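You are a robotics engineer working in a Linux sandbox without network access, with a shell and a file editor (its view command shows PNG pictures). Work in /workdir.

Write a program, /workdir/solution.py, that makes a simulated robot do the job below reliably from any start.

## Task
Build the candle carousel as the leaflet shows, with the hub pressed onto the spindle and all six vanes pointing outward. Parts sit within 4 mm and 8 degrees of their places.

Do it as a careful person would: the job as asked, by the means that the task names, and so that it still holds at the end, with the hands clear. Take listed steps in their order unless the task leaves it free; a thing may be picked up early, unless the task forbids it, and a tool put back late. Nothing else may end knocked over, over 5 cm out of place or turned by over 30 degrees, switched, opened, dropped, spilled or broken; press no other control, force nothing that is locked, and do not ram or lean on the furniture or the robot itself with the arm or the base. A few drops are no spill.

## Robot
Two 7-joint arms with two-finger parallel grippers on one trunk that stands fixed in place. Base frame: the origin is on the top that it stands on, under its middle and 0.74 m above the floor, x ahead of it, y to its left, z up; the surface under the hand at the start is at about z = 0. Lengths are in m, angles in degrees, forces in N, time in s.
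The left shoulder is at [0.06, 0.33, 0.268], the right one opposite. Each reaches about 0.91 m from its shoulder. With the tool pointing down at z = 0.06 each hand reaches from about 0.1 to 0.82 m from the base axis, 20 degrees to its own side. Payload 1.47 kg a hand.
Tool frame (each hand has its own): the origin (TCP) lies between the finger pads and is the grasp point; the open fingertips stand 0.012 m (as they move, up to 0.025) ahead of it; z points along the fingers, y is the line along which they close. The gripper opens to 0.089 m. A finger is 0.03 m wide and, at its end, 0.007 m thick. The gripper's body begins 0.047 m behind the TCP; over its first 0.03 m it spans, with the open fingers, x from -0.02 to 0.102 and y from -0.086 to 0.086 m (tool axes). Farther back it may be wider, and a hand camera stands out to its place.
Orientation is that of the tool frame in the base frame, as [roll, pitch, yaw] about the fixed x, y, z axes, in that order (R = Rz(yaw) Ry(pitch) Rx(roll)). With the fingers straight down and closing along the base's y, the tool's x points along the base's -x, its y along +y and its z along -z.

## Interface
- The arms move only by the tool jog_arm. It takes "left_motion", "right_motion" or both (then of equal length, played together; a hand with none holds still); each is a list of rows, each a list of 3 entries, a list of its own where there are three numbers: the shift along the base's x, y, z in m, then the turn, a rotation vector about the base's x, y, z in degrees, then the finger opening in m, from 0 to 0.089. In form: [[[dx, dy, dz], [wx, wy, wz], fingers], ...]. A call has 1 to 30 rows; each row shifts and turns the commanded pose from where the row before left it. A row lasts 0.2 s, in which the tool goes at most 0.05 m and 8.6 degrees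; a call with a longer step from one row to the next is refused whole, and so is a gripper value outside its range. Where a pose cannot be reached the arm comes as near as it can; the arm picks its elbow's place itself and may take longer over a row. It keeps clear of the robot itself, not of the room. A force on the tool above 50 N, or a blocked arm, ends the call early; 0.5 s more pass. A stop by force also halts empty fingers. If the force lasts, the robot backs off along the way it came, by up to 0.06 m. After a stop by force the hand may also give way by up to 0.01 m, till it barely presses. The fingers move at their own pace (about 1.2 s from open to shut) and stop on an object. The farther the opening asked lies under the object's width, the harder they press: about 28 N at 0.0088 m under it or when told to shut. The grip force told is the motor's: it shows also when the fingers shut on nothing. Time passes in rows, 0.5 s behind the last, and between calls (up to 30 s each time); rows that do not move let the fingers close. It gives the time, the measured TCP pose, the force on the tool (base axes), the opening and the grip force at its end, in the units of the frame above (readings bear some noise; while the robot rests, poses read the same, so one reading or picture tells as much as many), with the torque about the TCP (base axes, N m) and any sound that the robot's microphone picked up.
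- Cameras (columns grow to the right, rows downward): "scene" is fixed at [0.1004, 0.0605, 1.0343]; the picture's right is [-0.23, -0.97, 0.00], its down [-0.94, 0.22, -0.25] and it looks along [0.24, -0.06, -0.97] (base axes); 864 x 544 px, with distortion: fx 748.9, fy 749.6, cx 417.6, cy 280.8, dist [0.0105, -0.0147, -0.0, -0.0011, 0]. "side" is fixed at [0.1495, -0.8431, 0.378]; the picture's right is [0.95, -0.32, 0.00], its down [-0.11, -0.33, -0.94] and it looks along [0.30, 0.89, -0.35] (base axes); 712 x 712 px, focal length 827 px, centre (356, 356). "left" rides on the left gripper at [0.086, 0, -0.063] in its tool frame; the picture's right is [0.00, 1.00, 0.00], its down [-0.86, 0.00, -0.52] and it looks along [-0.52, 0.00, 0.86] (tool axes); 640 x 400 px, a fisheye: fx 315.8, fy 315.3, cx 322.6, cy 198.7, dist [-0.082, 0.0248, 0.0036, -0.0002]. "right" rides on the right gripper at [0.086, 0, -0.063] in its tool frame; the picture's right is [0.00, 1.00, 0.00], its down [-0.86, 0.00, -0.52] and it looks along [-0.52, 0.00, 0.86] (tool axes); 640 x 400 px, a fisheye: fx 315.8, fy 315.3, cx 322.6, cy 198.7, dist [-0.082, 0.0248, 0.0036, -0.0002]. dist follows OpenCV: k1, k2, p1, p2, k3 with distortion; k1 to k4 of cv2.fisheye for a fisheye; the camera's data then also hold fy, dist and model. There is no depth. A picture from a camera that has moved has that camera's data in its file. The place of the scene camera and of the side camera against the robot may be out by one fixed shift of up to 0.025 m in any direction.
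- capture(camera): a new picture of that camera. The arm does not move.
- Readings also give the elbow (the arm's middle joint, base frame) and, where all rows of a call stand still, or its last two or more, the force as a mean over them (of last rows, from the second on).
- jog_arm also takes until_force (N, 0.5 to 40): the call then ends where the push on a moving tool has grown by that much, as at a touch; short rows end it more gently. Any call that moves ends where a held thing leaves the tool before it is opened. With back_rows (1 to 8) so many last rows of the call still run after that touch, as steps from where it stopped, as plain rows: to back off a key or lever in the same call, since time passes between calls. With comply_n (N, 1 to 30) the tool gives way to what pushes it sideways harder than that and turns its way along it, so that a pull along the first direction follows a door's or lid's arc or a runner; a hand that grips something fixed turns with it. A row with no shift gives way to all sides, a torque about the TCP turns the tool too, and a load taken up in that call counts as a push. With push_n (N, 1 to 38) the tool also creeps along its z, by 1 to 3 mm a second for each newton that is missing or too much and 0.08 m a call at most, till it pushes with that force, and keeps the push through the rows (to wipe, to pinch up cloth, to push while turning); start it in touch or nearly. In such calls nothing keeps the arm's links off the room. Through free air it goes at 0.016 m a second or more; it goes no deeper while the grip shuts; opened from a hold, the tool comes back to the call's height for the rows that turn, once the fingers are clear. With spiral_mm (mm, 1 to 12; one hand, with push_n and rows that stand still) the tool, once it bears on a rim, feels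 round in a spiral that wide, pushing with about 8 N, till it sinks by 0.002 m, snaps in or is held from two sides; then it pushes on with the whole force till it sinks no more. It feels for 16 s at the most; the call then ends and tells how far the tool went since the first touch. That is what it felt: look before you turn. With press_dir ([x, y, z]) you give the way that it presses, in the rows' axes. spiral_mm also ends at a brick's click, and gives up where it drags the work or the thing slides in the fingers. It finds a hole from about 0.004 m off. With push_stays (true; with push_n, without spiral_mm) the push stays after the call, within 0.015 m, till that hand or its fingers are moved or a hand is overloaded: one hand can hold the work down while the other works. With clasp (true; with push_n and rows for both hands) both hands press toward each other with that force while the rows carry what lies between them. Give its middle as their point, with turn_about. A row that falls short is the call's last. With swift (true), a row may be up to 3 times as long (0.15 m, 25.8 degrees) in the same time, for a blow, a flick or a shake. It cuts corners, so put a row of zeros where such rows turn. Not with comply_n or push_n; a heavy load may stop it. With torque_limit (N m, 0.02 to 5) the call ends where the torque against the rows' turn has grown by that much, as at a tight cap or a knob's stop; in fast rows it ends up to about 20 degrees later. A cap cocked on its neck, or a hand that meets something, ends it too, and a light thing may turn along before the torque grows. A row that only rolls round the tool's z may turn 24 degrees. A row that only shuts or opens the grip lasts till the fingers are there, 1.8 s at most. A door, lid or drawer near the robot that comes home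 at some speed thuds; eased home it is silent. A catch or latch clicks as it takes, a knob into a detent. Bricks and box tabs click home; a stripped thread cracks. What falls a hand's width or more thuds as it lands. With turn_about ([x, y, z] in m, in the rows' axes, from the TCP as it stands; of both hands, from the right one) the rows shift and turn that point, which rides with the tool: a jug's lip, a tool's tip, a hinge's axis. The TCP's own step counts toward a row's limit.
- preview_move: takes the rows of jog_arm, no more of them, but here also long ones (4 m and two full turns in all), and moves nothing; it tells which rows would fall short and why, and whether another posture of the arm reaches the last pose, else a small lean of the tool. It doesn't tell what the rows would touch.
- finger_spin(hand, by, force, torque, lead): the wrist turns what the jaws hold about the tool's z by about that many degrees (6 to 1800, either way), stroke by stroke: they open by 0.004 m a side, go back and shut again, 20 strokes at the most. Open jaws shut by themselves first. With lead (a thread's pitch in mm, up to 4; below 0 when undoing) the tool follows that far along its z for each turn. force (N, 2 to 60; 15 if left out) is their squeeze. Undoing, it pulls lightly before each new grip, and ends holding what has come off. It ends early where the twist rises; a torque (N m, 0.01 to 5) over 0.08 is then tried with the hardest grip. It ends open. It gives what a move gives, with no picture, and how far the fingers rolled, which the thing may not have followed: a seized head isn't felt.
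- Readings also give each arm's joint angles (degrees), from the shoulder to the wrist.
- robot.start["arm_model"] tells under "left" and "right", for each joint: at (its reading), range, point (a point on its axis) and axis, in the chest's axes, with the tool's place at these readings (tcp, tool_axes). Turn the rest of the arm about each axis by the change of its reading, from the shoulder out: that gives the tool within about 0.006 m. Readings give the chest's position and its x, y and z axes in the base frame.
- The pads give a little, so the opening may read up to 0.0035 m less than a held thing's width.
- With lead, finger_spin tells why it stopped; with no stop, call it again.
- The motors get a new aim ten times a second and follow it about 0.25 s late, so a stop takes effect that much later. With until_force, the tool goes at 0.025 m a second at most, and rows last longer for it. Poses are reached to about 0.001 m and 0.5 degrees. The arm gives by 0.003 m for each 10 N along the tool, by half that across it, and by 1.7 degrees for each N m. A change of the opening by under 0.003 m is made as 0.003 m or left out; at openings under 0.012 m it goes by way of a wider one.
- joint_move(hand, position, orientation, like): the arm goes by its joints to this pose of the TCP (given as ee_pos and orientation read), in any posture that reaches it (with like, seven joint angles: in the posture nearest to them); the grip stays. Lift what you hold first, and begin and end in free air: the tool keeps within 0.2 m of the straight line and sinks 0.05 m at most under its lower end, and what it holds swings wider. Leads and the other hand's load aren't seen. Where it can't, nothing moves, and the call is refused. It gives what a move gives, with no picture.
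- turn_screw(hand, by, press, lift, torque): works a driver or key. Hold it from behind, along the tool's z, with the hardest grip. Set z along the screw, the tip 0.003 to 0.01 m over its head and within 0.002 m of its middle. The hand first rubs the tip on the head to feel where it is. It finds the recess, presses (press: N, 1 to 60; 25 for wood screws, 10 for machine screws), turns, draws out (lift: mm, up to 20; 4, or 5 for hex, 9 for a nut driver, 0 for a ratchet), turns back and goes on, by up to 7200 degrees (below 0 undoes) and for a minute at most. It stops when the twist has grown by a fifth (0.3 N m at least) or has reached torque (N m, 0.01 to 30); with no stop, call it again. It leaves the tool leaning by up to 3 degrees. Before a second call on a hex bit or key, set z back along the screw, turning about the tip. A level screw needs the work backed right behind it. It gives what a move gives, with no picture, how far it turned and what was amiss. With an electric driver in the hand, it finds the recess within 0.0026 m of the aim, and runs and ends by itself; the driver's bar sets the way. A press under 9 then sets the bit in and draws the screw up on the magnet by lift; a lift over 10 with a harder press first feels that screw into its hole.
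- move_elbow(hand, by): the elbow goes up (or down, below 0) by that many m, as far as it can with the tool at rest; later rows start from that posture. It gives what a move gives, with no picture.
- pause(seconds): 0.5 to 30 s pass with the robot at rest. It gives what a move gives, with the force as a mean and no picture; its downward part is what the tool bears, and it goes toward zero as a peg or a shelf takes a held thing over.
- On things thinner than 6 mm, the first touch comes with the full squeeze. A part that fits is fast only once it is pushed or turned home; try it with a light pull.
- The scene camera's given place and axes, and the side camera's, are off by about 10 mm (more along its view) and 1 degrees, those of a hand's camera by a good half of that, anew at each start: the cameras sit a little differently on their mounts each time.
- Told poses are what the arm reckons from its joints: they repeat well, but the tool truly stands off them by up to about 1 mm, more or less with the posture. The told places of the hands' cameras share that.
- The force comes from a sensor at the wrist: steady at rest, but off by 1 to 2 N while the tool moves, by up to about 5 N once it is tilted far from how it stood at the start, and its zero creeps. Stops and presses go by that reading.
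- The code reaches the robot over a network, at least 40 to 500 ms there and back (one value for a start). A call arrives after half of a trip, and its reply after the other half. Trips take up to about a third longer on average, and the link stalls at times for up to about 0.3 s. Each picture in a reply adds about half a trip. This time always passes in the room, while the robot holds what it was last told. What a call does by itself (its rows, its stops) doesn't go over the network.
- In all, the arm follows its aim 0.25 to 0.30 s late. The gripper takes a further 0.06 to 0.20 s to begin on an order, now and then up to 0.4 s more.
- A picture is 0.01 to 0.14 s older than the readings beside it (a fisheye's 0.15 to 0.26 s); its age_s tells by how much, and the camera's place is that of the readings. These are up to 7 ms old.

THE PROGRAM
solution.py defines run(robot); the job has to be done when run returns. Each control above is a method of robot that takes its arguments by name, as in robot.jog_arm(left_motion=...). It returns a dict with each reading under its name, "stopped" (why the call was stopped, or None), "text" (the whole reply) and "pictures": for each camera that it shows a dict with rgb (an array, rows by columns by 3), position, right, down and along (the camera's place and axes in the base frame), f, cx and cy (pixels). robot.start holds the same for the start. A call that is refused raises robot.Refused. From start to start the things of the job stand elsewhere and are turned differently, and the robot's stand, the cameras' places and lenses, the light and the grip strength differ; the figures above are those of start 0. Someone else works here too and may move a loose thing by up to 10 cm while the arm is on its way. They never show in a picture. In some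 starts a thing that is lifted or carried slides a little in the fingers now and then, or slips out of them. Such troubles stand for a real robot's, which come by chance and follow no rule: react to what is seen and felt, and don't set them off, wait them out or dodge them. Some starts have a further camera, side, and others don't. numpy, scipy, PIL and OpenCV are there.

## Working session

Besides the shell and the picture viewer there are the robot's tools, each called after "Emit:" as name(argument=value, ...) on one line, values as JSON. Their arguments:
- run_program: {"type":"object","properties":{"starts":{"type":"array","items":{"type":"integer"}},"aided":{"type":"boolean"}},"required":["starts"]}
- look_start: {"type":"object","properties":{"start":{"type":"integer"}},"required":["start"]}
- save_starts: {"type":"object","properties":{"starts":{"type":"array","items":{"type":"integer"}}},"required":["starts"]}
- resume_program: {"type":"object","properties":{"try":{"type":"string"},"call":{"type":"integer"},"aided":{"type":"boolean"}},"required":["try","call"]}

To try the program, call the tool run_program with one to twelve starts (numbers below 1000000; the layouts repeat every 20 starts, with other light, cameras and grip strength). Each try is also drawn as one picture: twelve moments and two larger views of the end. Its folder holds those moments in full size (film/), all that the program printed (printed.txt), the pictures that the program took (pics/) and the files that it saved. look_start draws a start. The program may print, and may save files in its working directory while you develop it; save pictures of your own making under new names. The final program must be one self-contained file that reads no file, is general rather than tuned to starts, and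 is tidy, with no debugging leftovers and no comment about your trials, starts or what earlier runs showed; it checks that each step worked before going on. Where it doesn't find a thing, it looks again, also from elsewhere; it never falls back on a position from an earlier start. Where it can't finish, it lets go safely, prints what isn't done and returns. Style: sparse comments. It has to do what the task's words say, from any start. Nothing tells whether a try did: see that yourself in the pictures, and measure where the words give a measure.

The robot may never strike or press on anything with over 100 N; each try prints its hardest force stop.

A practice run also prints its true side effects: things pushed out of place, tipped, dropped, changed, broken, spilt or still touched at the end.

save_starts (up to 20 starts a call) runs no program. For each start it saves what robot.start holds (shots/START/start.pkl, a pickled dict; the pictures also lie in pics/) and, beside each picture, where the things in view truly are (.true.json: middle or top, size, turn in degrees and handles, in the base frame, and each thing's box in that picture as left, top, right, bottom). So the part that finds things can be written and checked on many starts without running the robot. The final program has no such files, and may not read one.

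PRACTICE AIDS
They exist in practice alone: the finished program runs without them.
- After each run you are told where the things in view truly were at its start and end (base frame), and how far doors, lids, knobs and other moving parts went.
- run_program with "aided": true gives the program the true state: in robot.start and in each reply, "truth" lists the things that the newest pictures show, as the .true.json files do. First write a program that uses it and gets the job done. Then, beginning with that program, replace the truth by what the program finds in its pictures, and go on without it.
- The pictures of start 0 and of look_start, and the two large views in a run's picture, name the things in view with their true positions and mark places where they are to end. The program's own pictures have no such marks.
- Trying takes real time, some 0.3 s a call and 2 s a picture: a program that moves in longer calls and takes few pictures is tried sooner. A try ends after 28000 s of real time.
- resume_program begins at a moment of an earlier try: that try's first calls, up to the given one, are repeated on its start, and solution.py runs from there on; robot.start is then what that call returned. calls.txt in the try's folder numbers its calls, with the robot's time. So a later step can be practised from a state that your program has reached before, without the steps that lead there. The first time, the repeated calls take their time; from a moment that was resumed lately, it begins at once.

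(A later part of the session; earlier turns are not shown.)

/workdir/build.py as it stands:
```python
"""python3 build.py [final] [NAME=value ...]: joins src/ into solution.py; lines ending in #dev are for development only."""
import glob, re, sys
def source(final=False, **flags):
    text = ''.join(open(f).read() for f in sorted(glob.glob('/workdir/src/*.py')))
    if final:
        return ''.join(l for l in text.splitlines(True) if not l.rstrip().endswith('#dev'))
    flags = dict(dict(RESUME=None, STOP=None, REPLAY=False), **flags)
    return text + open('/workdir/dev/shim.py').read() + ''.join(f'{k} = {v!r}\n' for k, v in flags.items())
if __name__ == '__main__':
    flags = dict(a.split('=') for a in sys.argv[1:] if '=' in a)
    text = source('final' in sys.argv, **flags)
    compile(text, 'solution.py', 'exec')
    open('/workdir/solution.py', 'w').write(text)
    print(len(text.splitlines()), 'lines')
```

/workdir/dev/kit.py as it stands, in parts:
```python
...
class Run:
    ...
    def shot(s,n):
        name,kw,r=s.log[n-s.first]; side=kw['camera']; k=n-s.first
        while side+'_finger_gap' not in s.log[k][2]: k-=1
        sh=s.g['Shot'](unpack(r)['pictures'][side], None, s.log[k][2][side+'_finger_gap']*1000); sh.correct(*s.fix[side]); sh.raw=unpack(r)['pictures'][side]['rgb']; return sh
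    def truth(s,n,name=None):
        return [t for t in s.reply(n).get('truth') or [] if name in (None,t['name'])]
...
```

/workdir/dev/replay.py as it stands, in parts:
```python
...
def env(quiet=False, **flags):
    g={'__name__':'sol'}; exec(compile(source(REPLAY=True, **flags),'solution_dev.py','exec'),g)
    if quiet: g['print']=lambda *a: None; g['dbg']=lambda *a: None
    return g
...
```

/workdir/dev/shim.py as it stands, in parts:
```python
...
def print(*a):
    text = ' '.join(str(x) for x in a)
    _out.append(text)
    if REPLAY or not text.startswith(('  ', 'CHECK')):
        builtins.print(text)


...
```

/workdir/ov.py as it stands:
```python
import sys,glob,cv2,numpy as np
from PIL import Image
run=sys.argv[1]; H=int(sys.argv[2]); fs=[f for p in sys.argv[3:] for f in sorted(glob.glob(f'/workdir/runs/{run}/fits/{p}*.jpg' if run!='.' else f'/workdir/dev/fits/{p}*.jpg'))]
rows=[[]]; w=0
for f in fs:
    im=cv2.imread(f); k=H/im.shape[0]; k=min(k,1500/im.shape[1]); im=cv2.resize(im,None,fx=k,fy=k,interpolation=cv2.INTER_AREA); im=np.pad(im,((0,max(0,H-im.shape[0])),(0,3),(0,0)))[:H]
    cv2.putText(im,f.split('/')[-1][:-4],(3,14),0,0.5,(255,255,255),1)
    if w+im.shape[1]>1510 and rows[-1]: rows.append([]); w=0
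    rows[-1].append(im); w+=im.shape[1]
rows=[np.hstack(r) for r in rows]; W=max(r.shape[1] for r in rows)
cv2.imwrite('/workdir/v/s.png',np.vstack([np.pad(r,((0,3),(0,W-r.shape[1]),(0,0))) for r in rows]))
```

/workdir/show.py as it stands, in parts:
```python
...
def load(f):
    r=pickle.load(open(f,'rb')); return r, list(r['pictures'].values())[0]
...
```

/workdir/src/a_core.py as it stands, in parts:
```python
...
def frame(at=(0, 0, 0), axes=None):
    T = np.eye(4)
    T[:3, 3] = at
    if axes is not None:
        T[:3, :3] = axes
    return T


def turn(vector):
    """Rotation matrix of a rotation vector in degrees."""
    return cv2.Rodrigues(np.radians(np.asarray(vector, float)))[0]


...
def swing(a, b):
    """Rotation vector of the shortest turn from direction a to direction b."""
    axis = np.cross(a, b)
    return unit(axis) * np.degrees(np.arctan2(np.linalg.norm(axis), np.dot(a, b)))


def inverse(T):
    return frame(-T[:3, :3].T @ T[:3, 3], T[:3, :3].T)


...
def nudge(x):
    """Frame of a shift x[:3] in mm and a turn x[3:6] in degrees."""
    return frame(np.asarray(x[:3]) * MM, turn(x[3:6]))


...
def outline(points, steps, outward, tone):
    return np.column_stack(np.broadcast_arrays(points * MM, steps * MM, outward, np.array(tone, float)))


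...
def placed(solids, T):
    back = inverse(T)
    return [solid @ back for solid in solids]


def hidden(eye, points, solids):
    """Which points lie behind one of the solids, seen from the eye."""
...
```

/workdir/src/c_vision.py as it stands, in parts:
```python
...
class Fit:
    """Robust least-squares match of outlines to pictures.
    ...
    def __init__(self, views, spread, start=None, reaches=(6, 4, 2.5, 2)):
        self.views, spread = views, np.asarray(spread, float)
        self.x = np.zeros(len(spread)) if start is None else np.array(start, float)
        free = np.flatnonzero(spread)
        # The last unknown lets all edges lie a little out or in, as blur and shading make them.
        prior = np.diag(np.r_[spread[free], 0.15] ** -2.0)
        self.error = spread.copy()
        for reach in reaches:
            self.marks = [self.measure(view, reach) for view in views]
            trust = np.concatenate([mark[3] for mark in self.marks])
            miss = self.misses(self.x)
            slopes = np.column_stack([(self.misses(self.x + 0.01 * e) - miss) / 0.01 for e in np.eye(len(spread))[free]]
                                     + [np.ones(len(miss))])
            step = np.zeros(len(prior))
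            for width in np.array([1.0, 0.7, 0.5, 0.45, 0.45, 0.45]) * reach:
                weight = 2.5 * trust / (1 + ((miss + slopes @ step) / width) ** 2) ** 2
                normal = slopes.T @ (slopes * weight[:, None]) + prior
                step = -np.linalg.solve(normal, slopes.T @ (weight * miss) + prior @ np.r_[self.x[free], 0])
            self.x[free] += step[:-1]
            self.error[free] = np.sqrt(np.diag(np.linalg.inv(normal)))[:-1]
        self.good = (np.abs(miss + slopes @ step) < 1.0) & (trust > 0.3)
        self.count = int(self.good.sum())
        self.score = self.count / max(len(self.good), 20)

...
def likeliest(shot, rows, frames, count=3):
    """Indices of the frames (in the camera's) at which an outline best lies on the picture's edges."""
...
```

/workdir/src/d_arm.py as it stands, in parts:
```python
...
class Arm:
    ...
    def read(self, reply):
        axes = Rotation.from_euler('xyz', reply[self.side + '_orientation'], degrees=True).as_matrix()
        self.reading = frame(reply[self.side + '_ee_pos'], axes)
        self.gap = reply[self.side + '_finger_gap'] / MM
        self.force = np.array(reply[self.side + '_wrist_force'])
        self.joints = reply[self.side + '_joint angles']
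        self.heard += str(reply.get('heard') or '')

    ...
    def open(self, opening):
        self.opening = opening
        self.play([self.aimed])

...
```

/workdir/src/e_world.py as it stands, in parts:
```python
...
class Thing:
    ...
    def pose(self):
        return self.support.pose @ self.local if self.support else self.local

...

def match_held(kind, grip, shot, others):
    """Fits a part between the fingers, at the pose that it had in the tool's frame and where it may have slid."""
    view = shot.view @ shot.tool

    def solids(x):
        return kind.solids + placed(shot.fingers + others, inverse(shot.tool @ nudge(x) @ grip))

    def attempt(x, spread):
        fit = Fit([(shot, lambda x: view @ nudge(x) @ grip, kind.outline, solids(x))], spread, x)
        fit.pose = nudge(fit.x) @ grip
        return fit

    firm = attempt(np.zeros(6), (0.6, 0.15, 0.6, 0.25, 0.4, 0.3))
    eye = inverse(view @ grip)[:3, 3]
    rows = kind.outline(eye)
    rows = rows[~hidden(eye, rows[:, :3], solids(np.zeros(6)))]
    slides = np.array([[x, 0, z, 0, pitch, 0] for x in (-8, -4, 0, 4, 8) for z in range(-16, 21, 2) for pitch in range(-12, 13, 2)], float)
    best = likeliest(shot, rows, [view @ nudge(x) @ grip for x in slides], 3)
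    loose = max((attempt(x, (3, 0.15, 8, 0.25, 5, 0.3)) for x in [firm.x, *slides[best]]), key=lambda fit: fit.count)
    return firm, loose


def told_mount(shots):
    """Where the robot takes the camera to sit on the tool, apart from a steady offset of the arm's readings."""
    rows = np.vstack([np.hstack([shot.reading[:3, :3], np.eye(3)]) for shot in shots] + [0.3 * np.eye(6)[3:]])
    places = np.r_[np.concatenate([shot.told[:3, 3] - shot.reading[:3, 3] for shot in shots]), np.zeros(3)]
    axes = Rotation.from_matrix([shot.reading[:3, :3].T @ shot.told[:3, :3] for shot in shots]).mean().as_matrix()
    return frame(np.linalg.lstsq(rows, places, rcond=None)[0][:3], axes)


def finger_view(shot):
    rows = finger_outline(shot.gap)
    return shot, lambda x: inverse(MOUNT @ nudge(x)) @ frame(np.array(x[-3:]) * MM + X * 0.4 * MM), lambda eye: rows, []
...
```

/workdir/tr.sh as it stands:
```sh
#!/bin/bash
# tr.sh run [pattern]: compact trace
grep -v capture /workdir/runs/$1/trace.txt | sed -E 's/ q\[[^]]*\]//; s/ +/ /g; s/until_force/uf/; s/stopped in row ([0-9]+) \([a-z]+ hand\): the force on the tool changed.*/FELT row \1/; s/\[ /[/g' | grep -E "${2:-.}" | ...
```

View /workdir/start0/pics/000_scene.png

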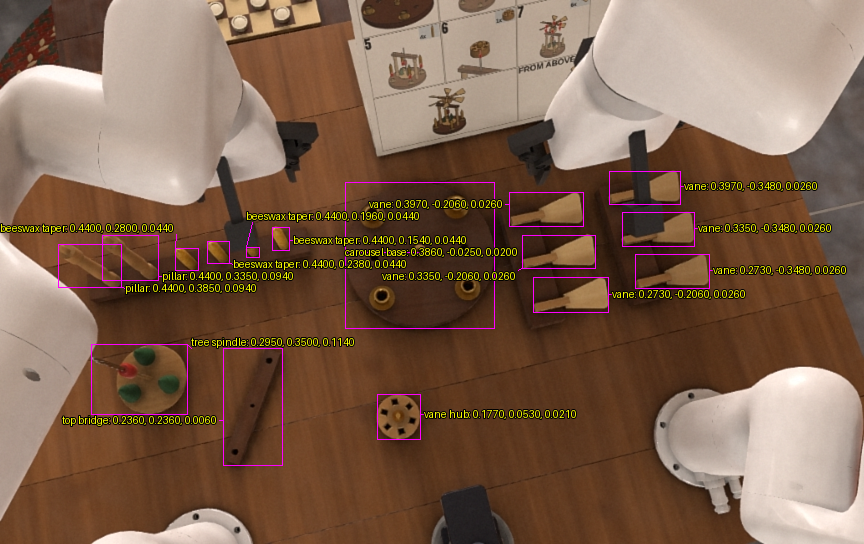

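```bash
cd /workdir; cat dev/replay.py; cat dev/t16.py; cat dev/slides.py; ls runs/015_start114 runs/013_start102; cat dev/exp2.py
```

```text
"""Offline helpers: env() gives the program's globals, Replay feeds recorded replies."""
import sys, pickle, os, cv2, numpy as np
sys.path.insert(0,'/workdir')
from build import source
def env(quiet=False, **flags):
    g={'__name__':'sol'}; exec(compile(source(REPLAY=True, **flags),'solution_dev.py','exec'),g)
    if quiet: g['print']=lambda *a: None; g['dbg']=lambda *a: None
    return g
def unpack(r):
    r=dict(r); r['pictures']={k:dict(v,rgb=cv2.imdecode(v['rgb'],1)) for k,v in r['pictures'].items()}; return r
class End(BaseException): pass
class Replay:
    class Refused(Exception): pass
    def __init__(s, run, first=0):
        s.log=pickle.load(open(f'/workdir/runs/{run}/log.pkl','rb')); s.n=first; s.start=unpack(s.log[first][2])
    def __getattr__(s,name):
        def call(**kw):
            s.n+=1
            if s.n>=len(s.log) or s.log[s.n][0]!=name: raise End(f'call {s.n}: {name} vs {s.log[s.n][0] if s.n<len(s.log) else None}')
            return unpack(s.log[s.n][2])
        return call
"""Records the in-hand cases of a run by replay."""
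from kit import *
cases=[]
for run in sys.argv[1:]:
    g=env(True,STOP='3'); mh=g['match_held']; rp=Replay(run)
    def spy(kind,grip,shot,others):
        cases.append((run,rp.n,kind.name,grip,others)); return mh(kind,grip,shot,others)
    g['match_held']=spy; g['checkpoint']=lambda job: job.robot.pause()
    try: g['_run'](rp)
    except (End,RuntimeError) as e: print(run,rp.n,e)
pickle.dump(cases,open('held.pkl','wb')); print(len(cases))
"""Slides in the fingers and moves of loose things, from the truth in aided logs."""
from kit import *
from scipy.spatial.transform import Rotation
for run in sys.argv[1:]:
    L=pickle.load(open(f'/workdir/runs/{run}/log.pkl','rb')); last={}; out=[]; carries=0; prev=None
    for n,(name,kw,r) in enumerate(L):
        if 'left_ee_pos' not in r or not r.get('truth'): continue
        for s in ('left','right'):
            if r[s+'_grasp_force']>3 and r[s+'_finger_gap']>0.002:
                R=Rotation.from_euler('xyz',r[s+'_orientation'],degrees=True).as_matrix(); p=np.array(r[s+'_ee_pos'])
                c={18:'pillar',14:'beeswax taper',5:'tree spindle',22:'top bridge',56:'vane hub',10:'vane'}
                w=min(c,key=lambda k:abs(k-r[s+'_finger_gap']*1000-0.3))
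                t=min((t for t in r['truth'] if t['name']==c[w]),key=lambda t:np.linalg.norm(p-t['centre']),default=None)
                if t is None: continue
                v=R.T@(t['centre']-p)*1000
                if s in last and np.linalg.norm(v-last[s][0])>2.2 and np.linalg.norm(v)<110: out.append(f"#{n} {c[w].split()[-1]} {np.round(v-last[s][0])} tilt {last[s][1]}>{t['tilt']}{' uf' if 'until_force' in kw else ''}")
                carries+=s not in last
                last[s]=v,t['tilt']
            else: last.pop(s,None)
        now={t['name']:t for t in r['truth'] if t['name'] in('vane hub','top bridge','carousel base')}
        if prev and not last:
            for k,t in now.items():
                if k in prev and t['centre'][2]<0.03 and np.linalg.norm(np.subtract(t['centre'],prev[k]['centre']))>0.004: out.append(f"#{n} MOVED {k} {np.round(np.subtract(t['centre'],prev[k]['centre'])*1000)}")
        prev=dict(prev or {},**now)
        if 'left the tool' in (r['stopped'] or ''): out.append(f'#{n} SLIP {r.get("heard")}')
    print(run,carries,'carries',' | '.join(out[:8]))
runs/013_start102:
calls.txt
film
film.png
fits
log.pkl
pics
printed.txt
solution.py
state_114.pkl
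state_132.pkl
state_152.pkl
state_181.pkl
state_198.pkl
state_235.pkl
state_252.pkl
state_268.pkl
state_285.pkl
state_303.pkl
state_320.pkl
state_336.pkl
state_36.pkl
state_54.pkl
state_70.pkl
state_88.pkl
trace.txt

runs/015_start114:
calls.txt
film
film.png
fits
log.pkl
pics
printed.txt
solution.py
state_117.pkl
state_148.pkl
state_182.pkl
state_206.pkl
state_228.pkl
state_255.pkl
state_320.pkl
state_48.pkl
state_73.pkl
state_95.pkl
trace.txt
def _run(robot):
    import builtins
    P = builtins.print
    job = Job(robot); left, right = job.arms
    for arm in job.arms:
        arm.go(raised(arm.pose, 0.36 - arm.pose[2, 3]))
    left.go(left.home)
    for x, y, yaw, slope in ((0.3, 0.0, 260, 15), (0.33, 0.3, 100, 25), (0.35, 0.25, 35, 22), (0.32, 0, 200, 22)):
        right.go(viewpoint(np.array([x, -y, 0]), 0.42, -yaw, slope), 0.045)
    right.go(right.home)
    def preview(arm, keys):
        poses = [keys[0]]
        for A, B in zip(keys, keys[1:]): poses += arm.between(A, B)[::-3][::-1]
        rows = [[(B[:3, 3] - A[:3, 3]).tolist(), turn_of(B[:3, :3] @ A[:3, :3].T).tolist(), 0.04] for A, B in zip(poses, poses[1:])]
        t = time.time(); r = robot.robot.preview_move(**{arm.side + '_motion': rows}); P(len(rows), round(time.time() - t, 1), list(r.keys()), r['stopped'], r['text'][:700])
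    pick = tool_at([0.218, 0.23, 0.026], 26.5 - 180); place = tool_at([0.317, 0.025, 0.19], 93 - 180)
    keys = lambda: [right.aimed, raised(pick, 0.26), pick, raised(pick, 0.26), raised(place, 0.08), place]
    def q(r): P(np.round(r['right_joint angles']), r['right_elbow'], r['right_ee_pos'], r['time'], [l for l in r['text'].split('\n') if not l.startswith(('left_', 'right_', 'time', 'chest'))])
    q(robot.pause(seconds=0.5))
    preview(right, keys())
    r = robot.move_elbow(hand='right', by=0.3); q(r); right.read(r)
    preview(right, keys())
    for T in keys()[1:2] + [raised(pick, 0.12)]:
        right.go(T); q(robot.pause(seconds=0.5))
    right.go(raised(pick, 0.33)); right.go(right.home); q(robot.pause(seconds=0.5))
    T = right.reading
    r = robot.joint_move(hand='right', position=T[:3, 3].tolist(), orientation=Rotation.from_matrix(T[:3, :3]).as_euler('xyz', degrees=True).tolist(), like=[-24, 0, 0, 110, 0, 80, 0]); q(r)
    preview(right, [right.aimed, tool_at([0.3, 0.6, 0.3], -150)])
```

```bash
cd /workdir && python3 - <<'EOF'
import re
p='src/e_world.py'; s=open(p).read()
a=s.index('def match_held'); b=s.index('def told_mount')
s=s[:a]+'''def match_held(kind, grip, shot, others):
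    """Fits a part between the fingers: where it was in the tool's frame, unless it has clearly slid from there."""
    view, down = shot.view @ shot.tool, -shot.tool[2, :3] * [1, 0, 1]
    pivot = frame(axes=turn(swing(Z, down)))

    def slid(x):
        return pivot @ nudge(x) @ pivot.T @ grip

    def solids(x):
        return kind.solids + placed(shot.fingers + others, inverse(shot.tool @ slid(x)))

    def attempt(x, spread):
        fit = Fit([(shot, lambda x: view @ slid(x), kind.outline, solids(x))], spread, x)
        fit.pose = slid(fit.x)
        return fit

    best = attempt(np.zeros(6), (0.6, 0.15, 0.6, 0.25, 0.4, 0.3))
    best.slid = False
    eye = inverse(view @ grip)[:3, 3]
    rows = kind.outline(eye)
    rows = rows[~hidden(eye, rows[:, :3], solids(np.zeros(6)))]
    for side, pitch in ((0.6, 0.4), (3, 5)):
        slides = np.array([[x, 0, z, 0, a, 0] for x in np.arange(-2, 3) * 1.3 * side for z in range(-16, 21, 2)
                           for a in np.arange(-6, 7) * 0.4 * pitch if side > 1 or x == a == 0], float)
        starts = [best.x, *slides[likeliest(shot, rows, [view @ slid(x) for x in slides], 3)]]
        fit = max((attempt(x, (side, 0.15, 8, 0.25, pitch, 0.3)) for x in starts), key=lambda fit: fit.count - fit.faults)
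        if fit.count >= best.count and fit.faults <= best.faults - 3 - 0.05 * len(best.good):
            best, fit.slid = fit, True
    return best


'''+s[b:]
open(p,'w').write(s)
p='src/c_vision.py'; s=open(p).read()
s=s.replace("""        self.count = int(self.good.sum())
""","""        self.count, self.faults = int(self.good.sum()), int((~self.good).sum())
""")
open(p,'w').write(s)
EOF
cat > dev/t17.py <<'EOF'
from kit import *
import collections,time
g=env(True); cases=pickle.load(open('held.pkl','rb')); K={k.name:k for k in g['COUNTS']}
runs={}; res=collections.defaultdict(list); t0=time.time()
for run,n,kn,grip,others in cases:
    R=runs.setdefault(run,None) or Run(g,run); runs={run:R}
    sh=R.shot(n); kind=K[kn]; tr=R.truth(n,g['NAMES'][kn])
    def err(pose):
        c=g['apply'](sh.tool@pose,np.array(g['MIDDLE'][kn])*.001)
        return min((c-t['centre'] for t in tr),key=np.linalg.norm)*1000
    f0=g['match_held'](kind,grip,sh,others); e0=err(f0.pose)
    if f0.slid: print(run[-3:],n,kn,'SLID',f0.x,f0.count,f0.faults,'err',e0,'was',err(grip))
    down=-sh.tool[2,:3]*[1,0,1]; P=g['frame'](axes=g['turn'](g['swing'](g['Z'],down)))
    for x in ([0,0,3,0,0,0],[0,0,7,0,0,0],[1,0,3,0,4,0],[0,0,0,0,-8,0]):
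        gp=P@g['inverse'](g['nudge'](np.array(x,float)))@P.T@grip
        f=g['match_held'](kind,gp,sh,others)
        tip=np.linalg.norm((f.pose[:3,3]-f0.pose[:3,3])*1000); ang=np.linalg.norm(g['offset'](f.pose,f0.pose)[3:])
        res[kn,tuple(x)].append((f.slid,tip,ang))
for k,v in sorted(res.items()):
    v=np.array(v,float); print(k,len(v),'slid %.2f'%v[:,0].mean(),'tip<1: %.2f'%(v[:,1]<1).mean(),'tip<2: %.2f'%(v[:,1]<2).mean(),'max %.1f'%v[:,1].max(),'ang max %.1f'%v[:,2].max())
print(time.time()-t0)
EOF
cd dev && python3 t17.py
```

```text
111 189 taper SLID [-5.61  0.05  1.98  0.19  2.32 -0.01] 34 0 err [ 1.37 -0.09 -2.39] was [-3.41 -0.12 -0.46]
111 212 taper SLID [-6.82  0.11  2.17  0.11  4.47 -0.01] 28 7 err [-2.13  0.07 -2.18] was [ 3.1   0.21 -0.07]
111 397 hub SLID [-1.31  0.13  0.    0.18  2.69 -0.15] 68 30 err [-1.49  0.35 -0.73] was [-2.55 -0.2  -0.73]
111 402 hub SLID [-0.55  0.01 -0.31  0.11  2.42 -0.12] 68 30 err [-0.97 -0.56 -0.66] was [-1.36 -0.74 -0.92]
111 407 hub SLID [-0.5   0.01 -0.35  0.1   2.38 -0.11] 71 27 err [-1.75 -0.43 -0.31] was [-2.11 -0.58 -0.61]
114 167 taper SLID [-0.01 -0.06 -2.14 -0.08 -0.02  0.01] 18 4 err [ 1.96  0.71 -1.77] was [ 1.94  0.75 -3.91]
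117 108 spindle SLID [ 3.17  0.05  1.53 -0.12 -1.08 -0.  ] 54 8 err [-0.2  -0.21 -0.84] was [-1.19 -1.44  0.67]
119 105 spindle SLID [ 1.72  0.05  0.29 -0.12 -0.63 -0.  ] 58 6 err [-0.12 -0.47 -0.66] was [ 0.51  0.04 -0.37]
119 330 hub SLID [-0.92  0.03 -0.27 -0.04  3.28 -0.14] 67 31 err [ 0.04 -0.7   0.25] was [-0.61 -0.9  -0.06]
119 350 hub SLID [-1.51 -0.   -0.36  0.02  4.44  0.01] 75 23 err [-0.39 -0.83 -0.48] was [-1.55 -1.13 -0.83]
('bridge', (0, 0, 0, 0, -8, 0)) 5 slid 1.00 tip<1: 1.00 tip<2: 1.00 max 0.5 ang max 0.1
('bridge', (0, 0, 3, 0, 0, 0)) 5 slid 0.20 tip<1: 0.20 tip<2: 1.00 max 1.3 ang max 0.5
('bridge', (0, 0, 7, 0, 0, 0)) 5 slid 1.00 tip<1: 1.00 tip<2: 1.00 max 0.6 ang max 0.2
('bridge', (1, 0, 3, 0, 4, 0)) 5 slid 1.00 tip<1: 0.40 tip<2: 0.40 max 4.3 ang max 2.8
('hub', (0, 0, 0, 0, -8, 0)) 55 slid 1.00 tip<1: 1.00 tip<2: 1.00 max 1.0 ang max 1.3
('hub', (0, 0, 3, 0, 0, 0)) 55 slid 0.18 tip<1: 0.98 tip<2: 1.00 max 1.0 ang max 0.3
('hub', (0, 0, 7, 0, 0, 0)) 55 slid 1.00 tip<1: 1.00 tip<2: 1.00 max 0.2 ang max 0.1
('hub', (1, 0, 3, 0, 4, 0)) 55 slid 0.98 tip<1: 0.96 tip<2: 0.98 max 2.2 ang max 4.4
('pillar', (0, 0, 0, 0, -8, 0)) 20 slid 1.00 tip<1: 0.90 tip<2: 1.00 max 1.3 ang max 0.4
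('pillar', (0, 0, 3, 0, 0, 0)) 20 slid 0.60 tip<1: 0.60 tip<2: 0.60 max 4.3 ang max 0.6
('pillar', (0, 0, 7, 0, 0, 0)) 20 slid 0.65 tip<1: 0.65 tip<2: 0.65 max 7.5 ang max 0.9
('pillar', (1, 0, 3, 0, 4, 0)) 20 slid 1.00 tip<1: 0.90 tip<2: 1.00 max 1.8 ang max 0.9
('spindle', (0, 0, 0, 0, -8, 0)) 10 slid 1.00 tip<1: 0.60 tip<2: 1.00 max 1.9 ang max 1.6
('spindle', (0, 0, 3, 0, 0, 0)) 10 slid 0.30 tip<1: 0.20 tip<2: 0.40 max 2.3 ang max 1.6
('spindle', (0, 0, 7, 0, 0, 0)) 10 slid 1.00 tip<1: 1.00 tip<2: 1.00 max 0.5 ang max 0.4
('spindle', (1, 0, 3, 0, 4, 0)) 10 slid 1.00 tip<1: 0.50 tip<2: 0.80 max 3.0 ang max 1.2
('taper', (0, 0, 0, 0, -8, 0)) 38 slid 0.97 tip<1: 0.24 tip<2: 0.66 max 12.6 ang max 8.1
('taper', (0, 0, 3, 0, 0, 0)) 38 slid 0.37 tip<1: 0.50 tip<2: 0.58 max 3.4 ang max 4.0
('taper', (0, 0, 7, 0, 0, 0)) 38 slid 0.82 tip<1: 0.66 tip<2: 0.74 max 7.2 ang max 2.7
('taper', (1, 0, 3, 0, 4, 0)) 38 slid 0.68 tip<1: 0.32 tip<2: 0.58 max 7.2 ang max 8.0
188.23564672470093
```

```bash
cd /workdir && W=190 ./tr.sh 015_start111 'taper' | head -50; python3 ov.py 015_start111 330 189 212 397 18 21 | head
```

```text
 found taper 1.57 0.82 [439.12 281.43 4.27] yaw -0.0 lean [-0.06 0.16] TRUE[-0.8 1.5 0.3] yaw -90.0 tilt 0
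 found taper 1.54 0.80 [438.9 240.08 4.23] yaw 0.0 lean [0.07 0.05] TRUE[-1.1 2. 0.2] yaw -90.0 tilt 0
 found taper 1.51 0.78 [438.4 198.79 4.16] yaw 0.0 lean [0.16 0.25] TRUE[-1.4 2.7 0.2] yaw -90.0 tilt 0
 found taper 1.39 0.65 [438.17 157.37 4.23] yaw 0.0 lean [0.3 0.27] TRUE[-1.6 3.2 0.2] yaw -90.0 tilt 0
 plan taper left cost 0.76 [438.46 157.05 64.23] yaw -120.1 lean [8.96 -4.73] [239.07 41.05 81.94] yaw -178.8 lean [0.22 -9.99]
 taper: score 0.89 n 39 x [-0.85 -5.42 -0.04 0.13 0.1 0. ] [437.32 151.95 3.96] yaw 0.0 lean [0.13 0.1 ] TRUE[-2.6 -2.1 -0. ] yaw -90.0 tilt 0
 taper: score 0.95 n 42 x [0.27 -0.39 -0.65 0.05 0.09 0. ] [437.59 151.56 3.35] yaw 0.0 lean [0.05 0.09] TRUE[-2.4 -2.5 -0.6] yaw -90.0 tilt 0
 held taper: score 0.76 n 26 x [-1.46 0.11 0.59 -0.02 -0.81 0. ] TRUE[-1.2 0.2 -0.8] yaw -149.0 tilt 1
 slid taper: score 0.85 n 29 x [-4.72 0.06 2.47 0.05 1.32 -0.01] TRUE[1.5 0.2 -2. ] yaw -149.0 tilt 1
 held taper: score 0.94 n 32 x [-1.55 0.11 0.67 0.01 -0.86 -0. ] TRUE[-1.2 -0. -1.1] yaw -150.0 tilt 1
 slid taper: score 0.97 n 33 x [-4.15 0.01 2.21 0.01 0.73 -0. ] TRUE[1. -0.1 -2.2] yaw -150.0 tilt 1
 inserted taper 0 0 [-0.27 -0.2 0.01 0.18 0.01 0.21] [-0.2 -0.3 0.4] TRUE[-2.1 1. -0.7] yaw -150.0 tilt 1
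 taper: score 0.83 n 35 x [0.01 0.23 -1.76 0.6 0.31 0. ] [237.98 41.38 19.57] yaw -59.4 lean [0.67 0.15] TRUE[-0.9 0.9 -2.4] yaw -150.0 tilt 0
 result taper [-0.27 0.23 -1.76 0.6 0.31 0. ]
 plan taper left cost 0.65 [438.66 198.62 64.16] yaw -120.1 lean [8.82 -4.75] [238.96 -74.87 81.21] yaw -179.6 lean [0.14 -10.15]
 taper: score 0.91 n 40 x [-0.36 -3.66 0.11 0.12 0.21 0. ] [438.05 195.13 4.11] yaw 0.0 lean [0.12 0.21] TRUE[-1.8 -1. 0.1] yaw -90.0 tilt 0
 taper: score 0.93 n 41 x [-0.37 -1.16 -0.56 0.07 0.1 0. ] [437.68 193.97 3.44] yaw 0.0 lean [0.07 0.1 ] TRUE[-2.3 -2.1 -0.6] yaw -90.0 tilt 0
 held taper: score 0.85 n 29 x [-1.18 0.08 0.63 0.05 -0.64 -0.01] TRUE[-0.8 0.5 -1.5] yaw -149.0 tilt 1
 slid taper: score 0.97 n 33 x [-4.95 0.02 2.77 0.13 2.12 -0.04] TRUE[2.3 0.4 -2.8] yaw -149.0 tilt 1
 held taper: score 0.85 n 29 x [-1.18 0.12 0.63 0.1 -0.62 -0.02] TRUE[-1.9 -0. -0.9] yaw -149.0 tilt 1
 slid taper: score 1.00 n 34 x [-5.32 0.04 2.98 0.18 2.42 -0.05] TRUE[1.5 -0.1 -2.4] yaw -149.0 tilt 1
 inserted taper 0 0 [0.77 0.22 -1.45 -0.13 0.09 -0.11] [0.1 -0.7 0.2] TRUE[-1.6 0.3 -1.5] yaw -149.0 tilt 1
 taper: score 0.88 n 37 x [0.01 0.46 -1.49 -0.12 -0.79 0. ] [240.42 -75.22 20.47] yaw -59.5 lean [-0.01 -0.93] TRUE[-2.2 0.8 -1.5] yaw -149.0 tilt 0
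 result taper [0.69 0.53 -1.49 -0.12 -0.79 0. ]
 plan taper left cost 0.67 [439.28 281.5 64.27] yaw 120.0 lean [-8.72 -4.85] [355.55 -74.68 82.22] yaw 0.6 lean [0.01 9.87]
 taper: score 0.89 n 39 x [-1.11 1.71 -0.12 0. -0.06 0. ] [438.01 283.15 3.88] yaw -0.0 lean [0. -0.06] TRUE[-2. 3.1 -0.1] yaw -90.0 tilt 0
 taper: score 0.73 n 32 x [-0.36 -0.29 -0.43 0.05 -0.17 0. ] [437.65 282.85 3.57] yaw -0.0 lean [0.05 -0.17] TRUE[-2.5 2.8 -0.4] yaw -90.0 tilt 0
 held taper: score 0.91 n 31 x [-1.65 0.11 0.56 0.09 -0.84 -0.02] TRUE[1.6 0.3 -0.3] yaw 151.0 tilt 1
 slid taper: score 0.94 n 32 x [-5.18 0. 2.43 0.13 1.58 -0.04] TRUE[-1.3 0.4 -1.5] yaw 151.0 tilt 1
 held taper: score 0.56 n 19 x [-0.72 0.14 0.22 -0.12 -0.3 0.03] TRUE[2.2 0. -0.2] yaw 151.0 tilt 1
 slid taper: score 0.80 n 28 x [-6.67 0.1 3.41 0.11 4.73 -0.04] TRUE[-2.4 0.1 -2.3] yaw 151.0 tilt 1
 held taper: score 0.89 n 31 x [-1.04 0.02 0.32 0.19 -0.51 -0.09] TRUE[-4.1 0.1 -2.1] yaw 150.0 tilt 4
 slid taper: score 0.91 n 31 x [-2.56 -0.03 1.12 0.21 0.33 -0.07] TRUE[-5.4 0.1 -2.6] yaw 150.0 tilt 4
 inserted taper 0 0 [-0.97 0.01 1.61 -0.16 -0.22 -0.06] [-1.1 -0.5 -0.1] TRUE[-3.6 -0.2 -1.9] yaw 151.0 tilt 5
 taper: score 0.90 n 38 x [-0.04 0.37 -1.61 -0.36 -0.69 0. ] [356.41 -73.98 19.93] yaw -119.4 lean [-0.38 -0.53] TRUE[-1. 0.3 -2.1] yaw 150.0 tilt 0
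 result taper [-0.78 0.22 -1.61 -0.36 -0.69 0. ]
 plan taper left cost 0.27 [438.95 240.01 64.23] yaw 15.0 lean [-2.51 9.71] [356.05 41.78 81.51] yaw 0.6 lean [-0.13 10.16]
 taper: score 0.95 n 42 x [2.17 -2.17 -0.17 0.13 0.07 0. ] [441.07 237.92 3.83] yaw 0.0 lean [0.13 0.07] TRUE[1.1 -0.2 -0.2] yaw -90.0 tilt 0
 taper: score 1.00 n 44 x [0.51 0.49 -0.45 -0.01 0.05 0. ] [441.58 238.4 3.55] yaw -0.0 lean [-0.01 0.05] TRUE[1.6 0.4 -0.5] yaw -90.0 tilt 0
 held taper: score 0.79 n 27 x [-1.21 0.21 0.56 -0.12 -0.56 0.03] TRUE[0.1 -0.3 -0.9] yaw -104.0 tilt 0
 slid taper: score 0.88 n 30 x [-5.8 0.07 3.09 -0.06 2.87 0.02] TRUE[-3.6 -0.2 -2.5] yaw -104.0 tilt 0
 inserted taper 0 0 [0.58 0.06 -0.99 -0.06 -0.05 0.06] [-0.7 -0.9 0.2] TRUE[-0.1 -0.6 -0.9] yaw -103.0 tilt 1
 taper: score 0.79 n 33 x [-0.11 0.01 -1.22 0. -0.71 0. ] [355.74 42.27 20.89] yaw -14.2 lean [-0.09 -0.54] TRUE[0.4 0.3 -1.1] yaw -103.0 tilt 0
 result taper [0.53 0.01 -1.22 0. -0.71 0. ]
```

View /workdir/v/s.png

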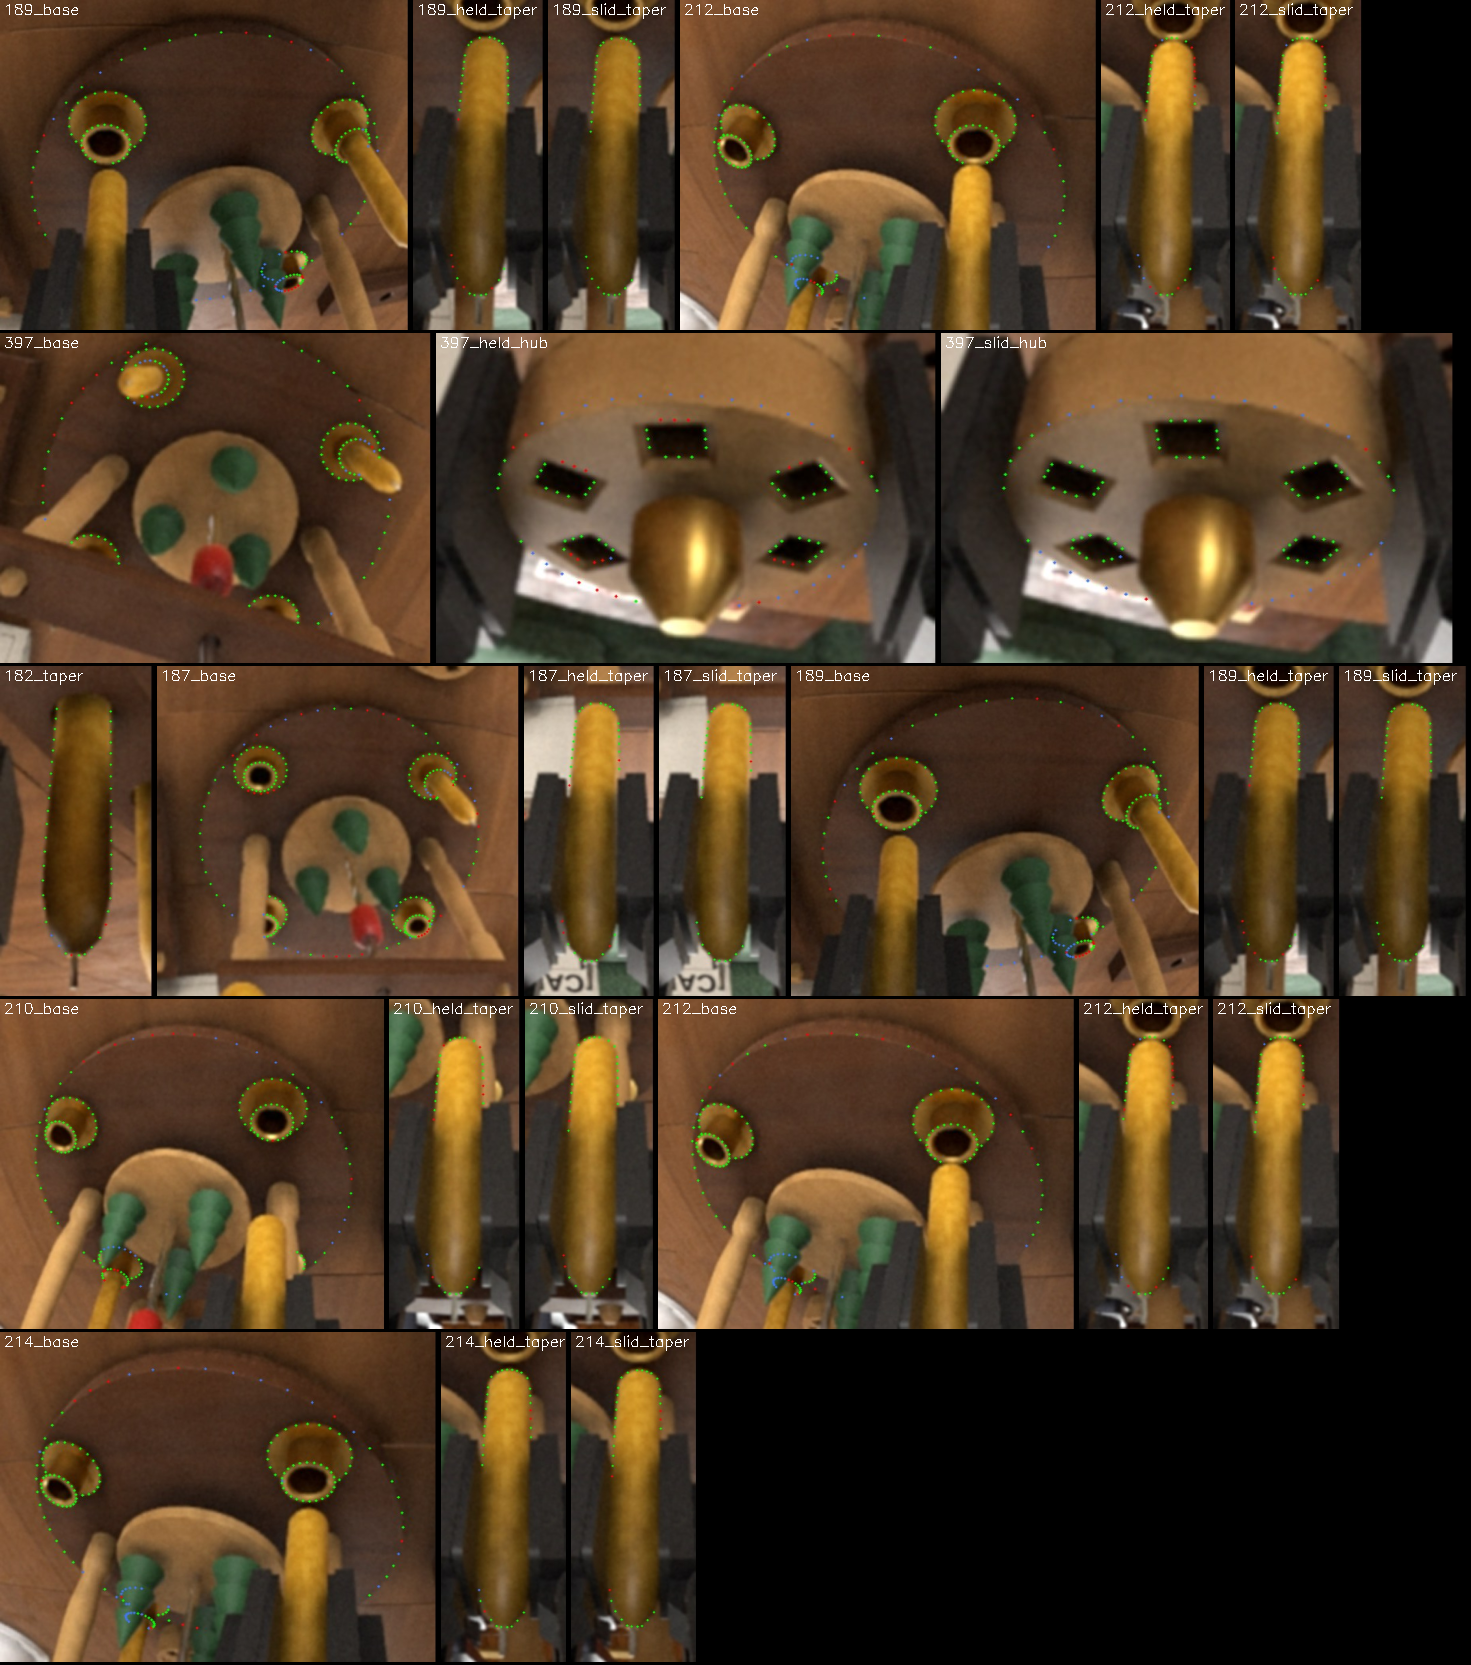

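```bash
cd /workdir/dev && cat > t18.py <<'EOF'
from kit import *
import collections
g=env(True); cases=pickle.load(open('held.pkl','rb')); K={k.name:k for k in g['COUNTS']}
runs={}; last=None; out=collections.defaultdict(list)
for run,n,kn,grip,others in cases:
    if last is not None and np.allclose(last,grip): continue
    last=grip
    R=runs.setdefault(run,None) or Run(g,run); runs={run:R}
    sh=R.shot(n); tr=R.truth(n,g['NAMES'][kn])
    c=g['apply'](sh.tool@grip,np.array(g['MIDDLE'][kn])*.001)
    e=min((c-t['centre'] for t in tr),key=np.linalg.norm)*1000
    ax=sh.tool[:3,0]*[1,1,0]; ax/=np.linalg.norm(ax)
    out[run].append(f"{kn[:3]} {e@ax:.1f},{e[2]:.1f}")
for k,v in out.items(): print(k,' | '.join(v))
EOF
python3 t18.py
```

```text
015_start111 pil 2.2,-0.8 | pil 2.4,-0.8 | spi -2.2,-1.1 | bri 1.1,-0.0 | tap 3.1,-0.4 | tap 2.3,-1.0 | tap 3.7,-0.0 | tap -2.8,-2.1 | tap 1.6,-0.5 | hub 1.3,0.2 | hub 1.3,0.0 | hub 1.8,-0.5 | hub 1.5,-0.9 | hub 1.4,-0.4
015_start114 pil -0.6,-0.9 | pil 0.6,-0.8 | spi -1.2,-0.5 | bri 0.4,0.9 | tap 0.3,-0.1 | tap -2.4,-3.8 | tap 0.5,-3.0 | tap 0.4,0.4 | tap -0.4,-0.0 | tap -0.6,0.3 | hub 0.3,-0.4 | hub -0.8,0.0
015_start117 pil 1.4,-1.3 | pil 0.2,-1.2 | spi -1.8,0.7 | bri 0.1,0.4 | tap 0.9,-1.0 | tap -0.6,-0.9 | tap 0.5,-0.6 | tap -0.3,-0.9 | hub -0.2,-0.7 | hub -0.4,-0.2 | hub 0.3,-0.2
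015_start119 pil 0.2,-0.9 | pil 0.6,-0.5 | spi -0.2,-0.2 | bri 0.3,2.7 | tap -1.3,-0.6 | tap 0.2,-0.7 | tap -0.2,-0.3 | tap 0.6,0.4 | hub -2.1,-0.0 | hub 0.9,0.0 | hub 0.1,-0.5 | hub -0.3,0.5 | hub -1.7,-0.9
015_start120 pil 0.3,-0.5 | pil 0.6,-0.6 | spi -1.3,0.2 | bri 0.2,0.4 | tap -0.3,-0.4 | tap 0.2,-0.1 | tap -1.8,-0.2 | tap -0.1,-0.6 | hub 0.4,-0.6 | hub -0.7,0.3 | hub -0.2,0.8
```

```bash
cd /workdir && ls shots | head -30 | tr '\n' ' '; python3 - <<'EOF'
import json,glob,collections
parts={'carousel base','pillar','beeswax taper','tree spindle','top bridge','vane hub','vane'}
for s in (0,1,2,3,7):
    seen={}
    for f in glob.glob(f'/workdir/shots/{s}/pics/*.true.json'):
        d=json.load(open(f)); d=d if isinstance(d,list) else d.get('things',d)
        for t in d:
            if t['name'] not in parts: seen[t['name'],tuple(t.get('centre') or t.get('top'))]={k:v for k,v in t.items() if k not in('name','box')}
    print(s); 
    for k,v in seen.items(): print('  ',k[0],v)
EOF
```

```text
0 1 10 11 12 13 14 15 16 17 18 19 2 3 4 5 6 7 8 9 0
1
2
3
7
```

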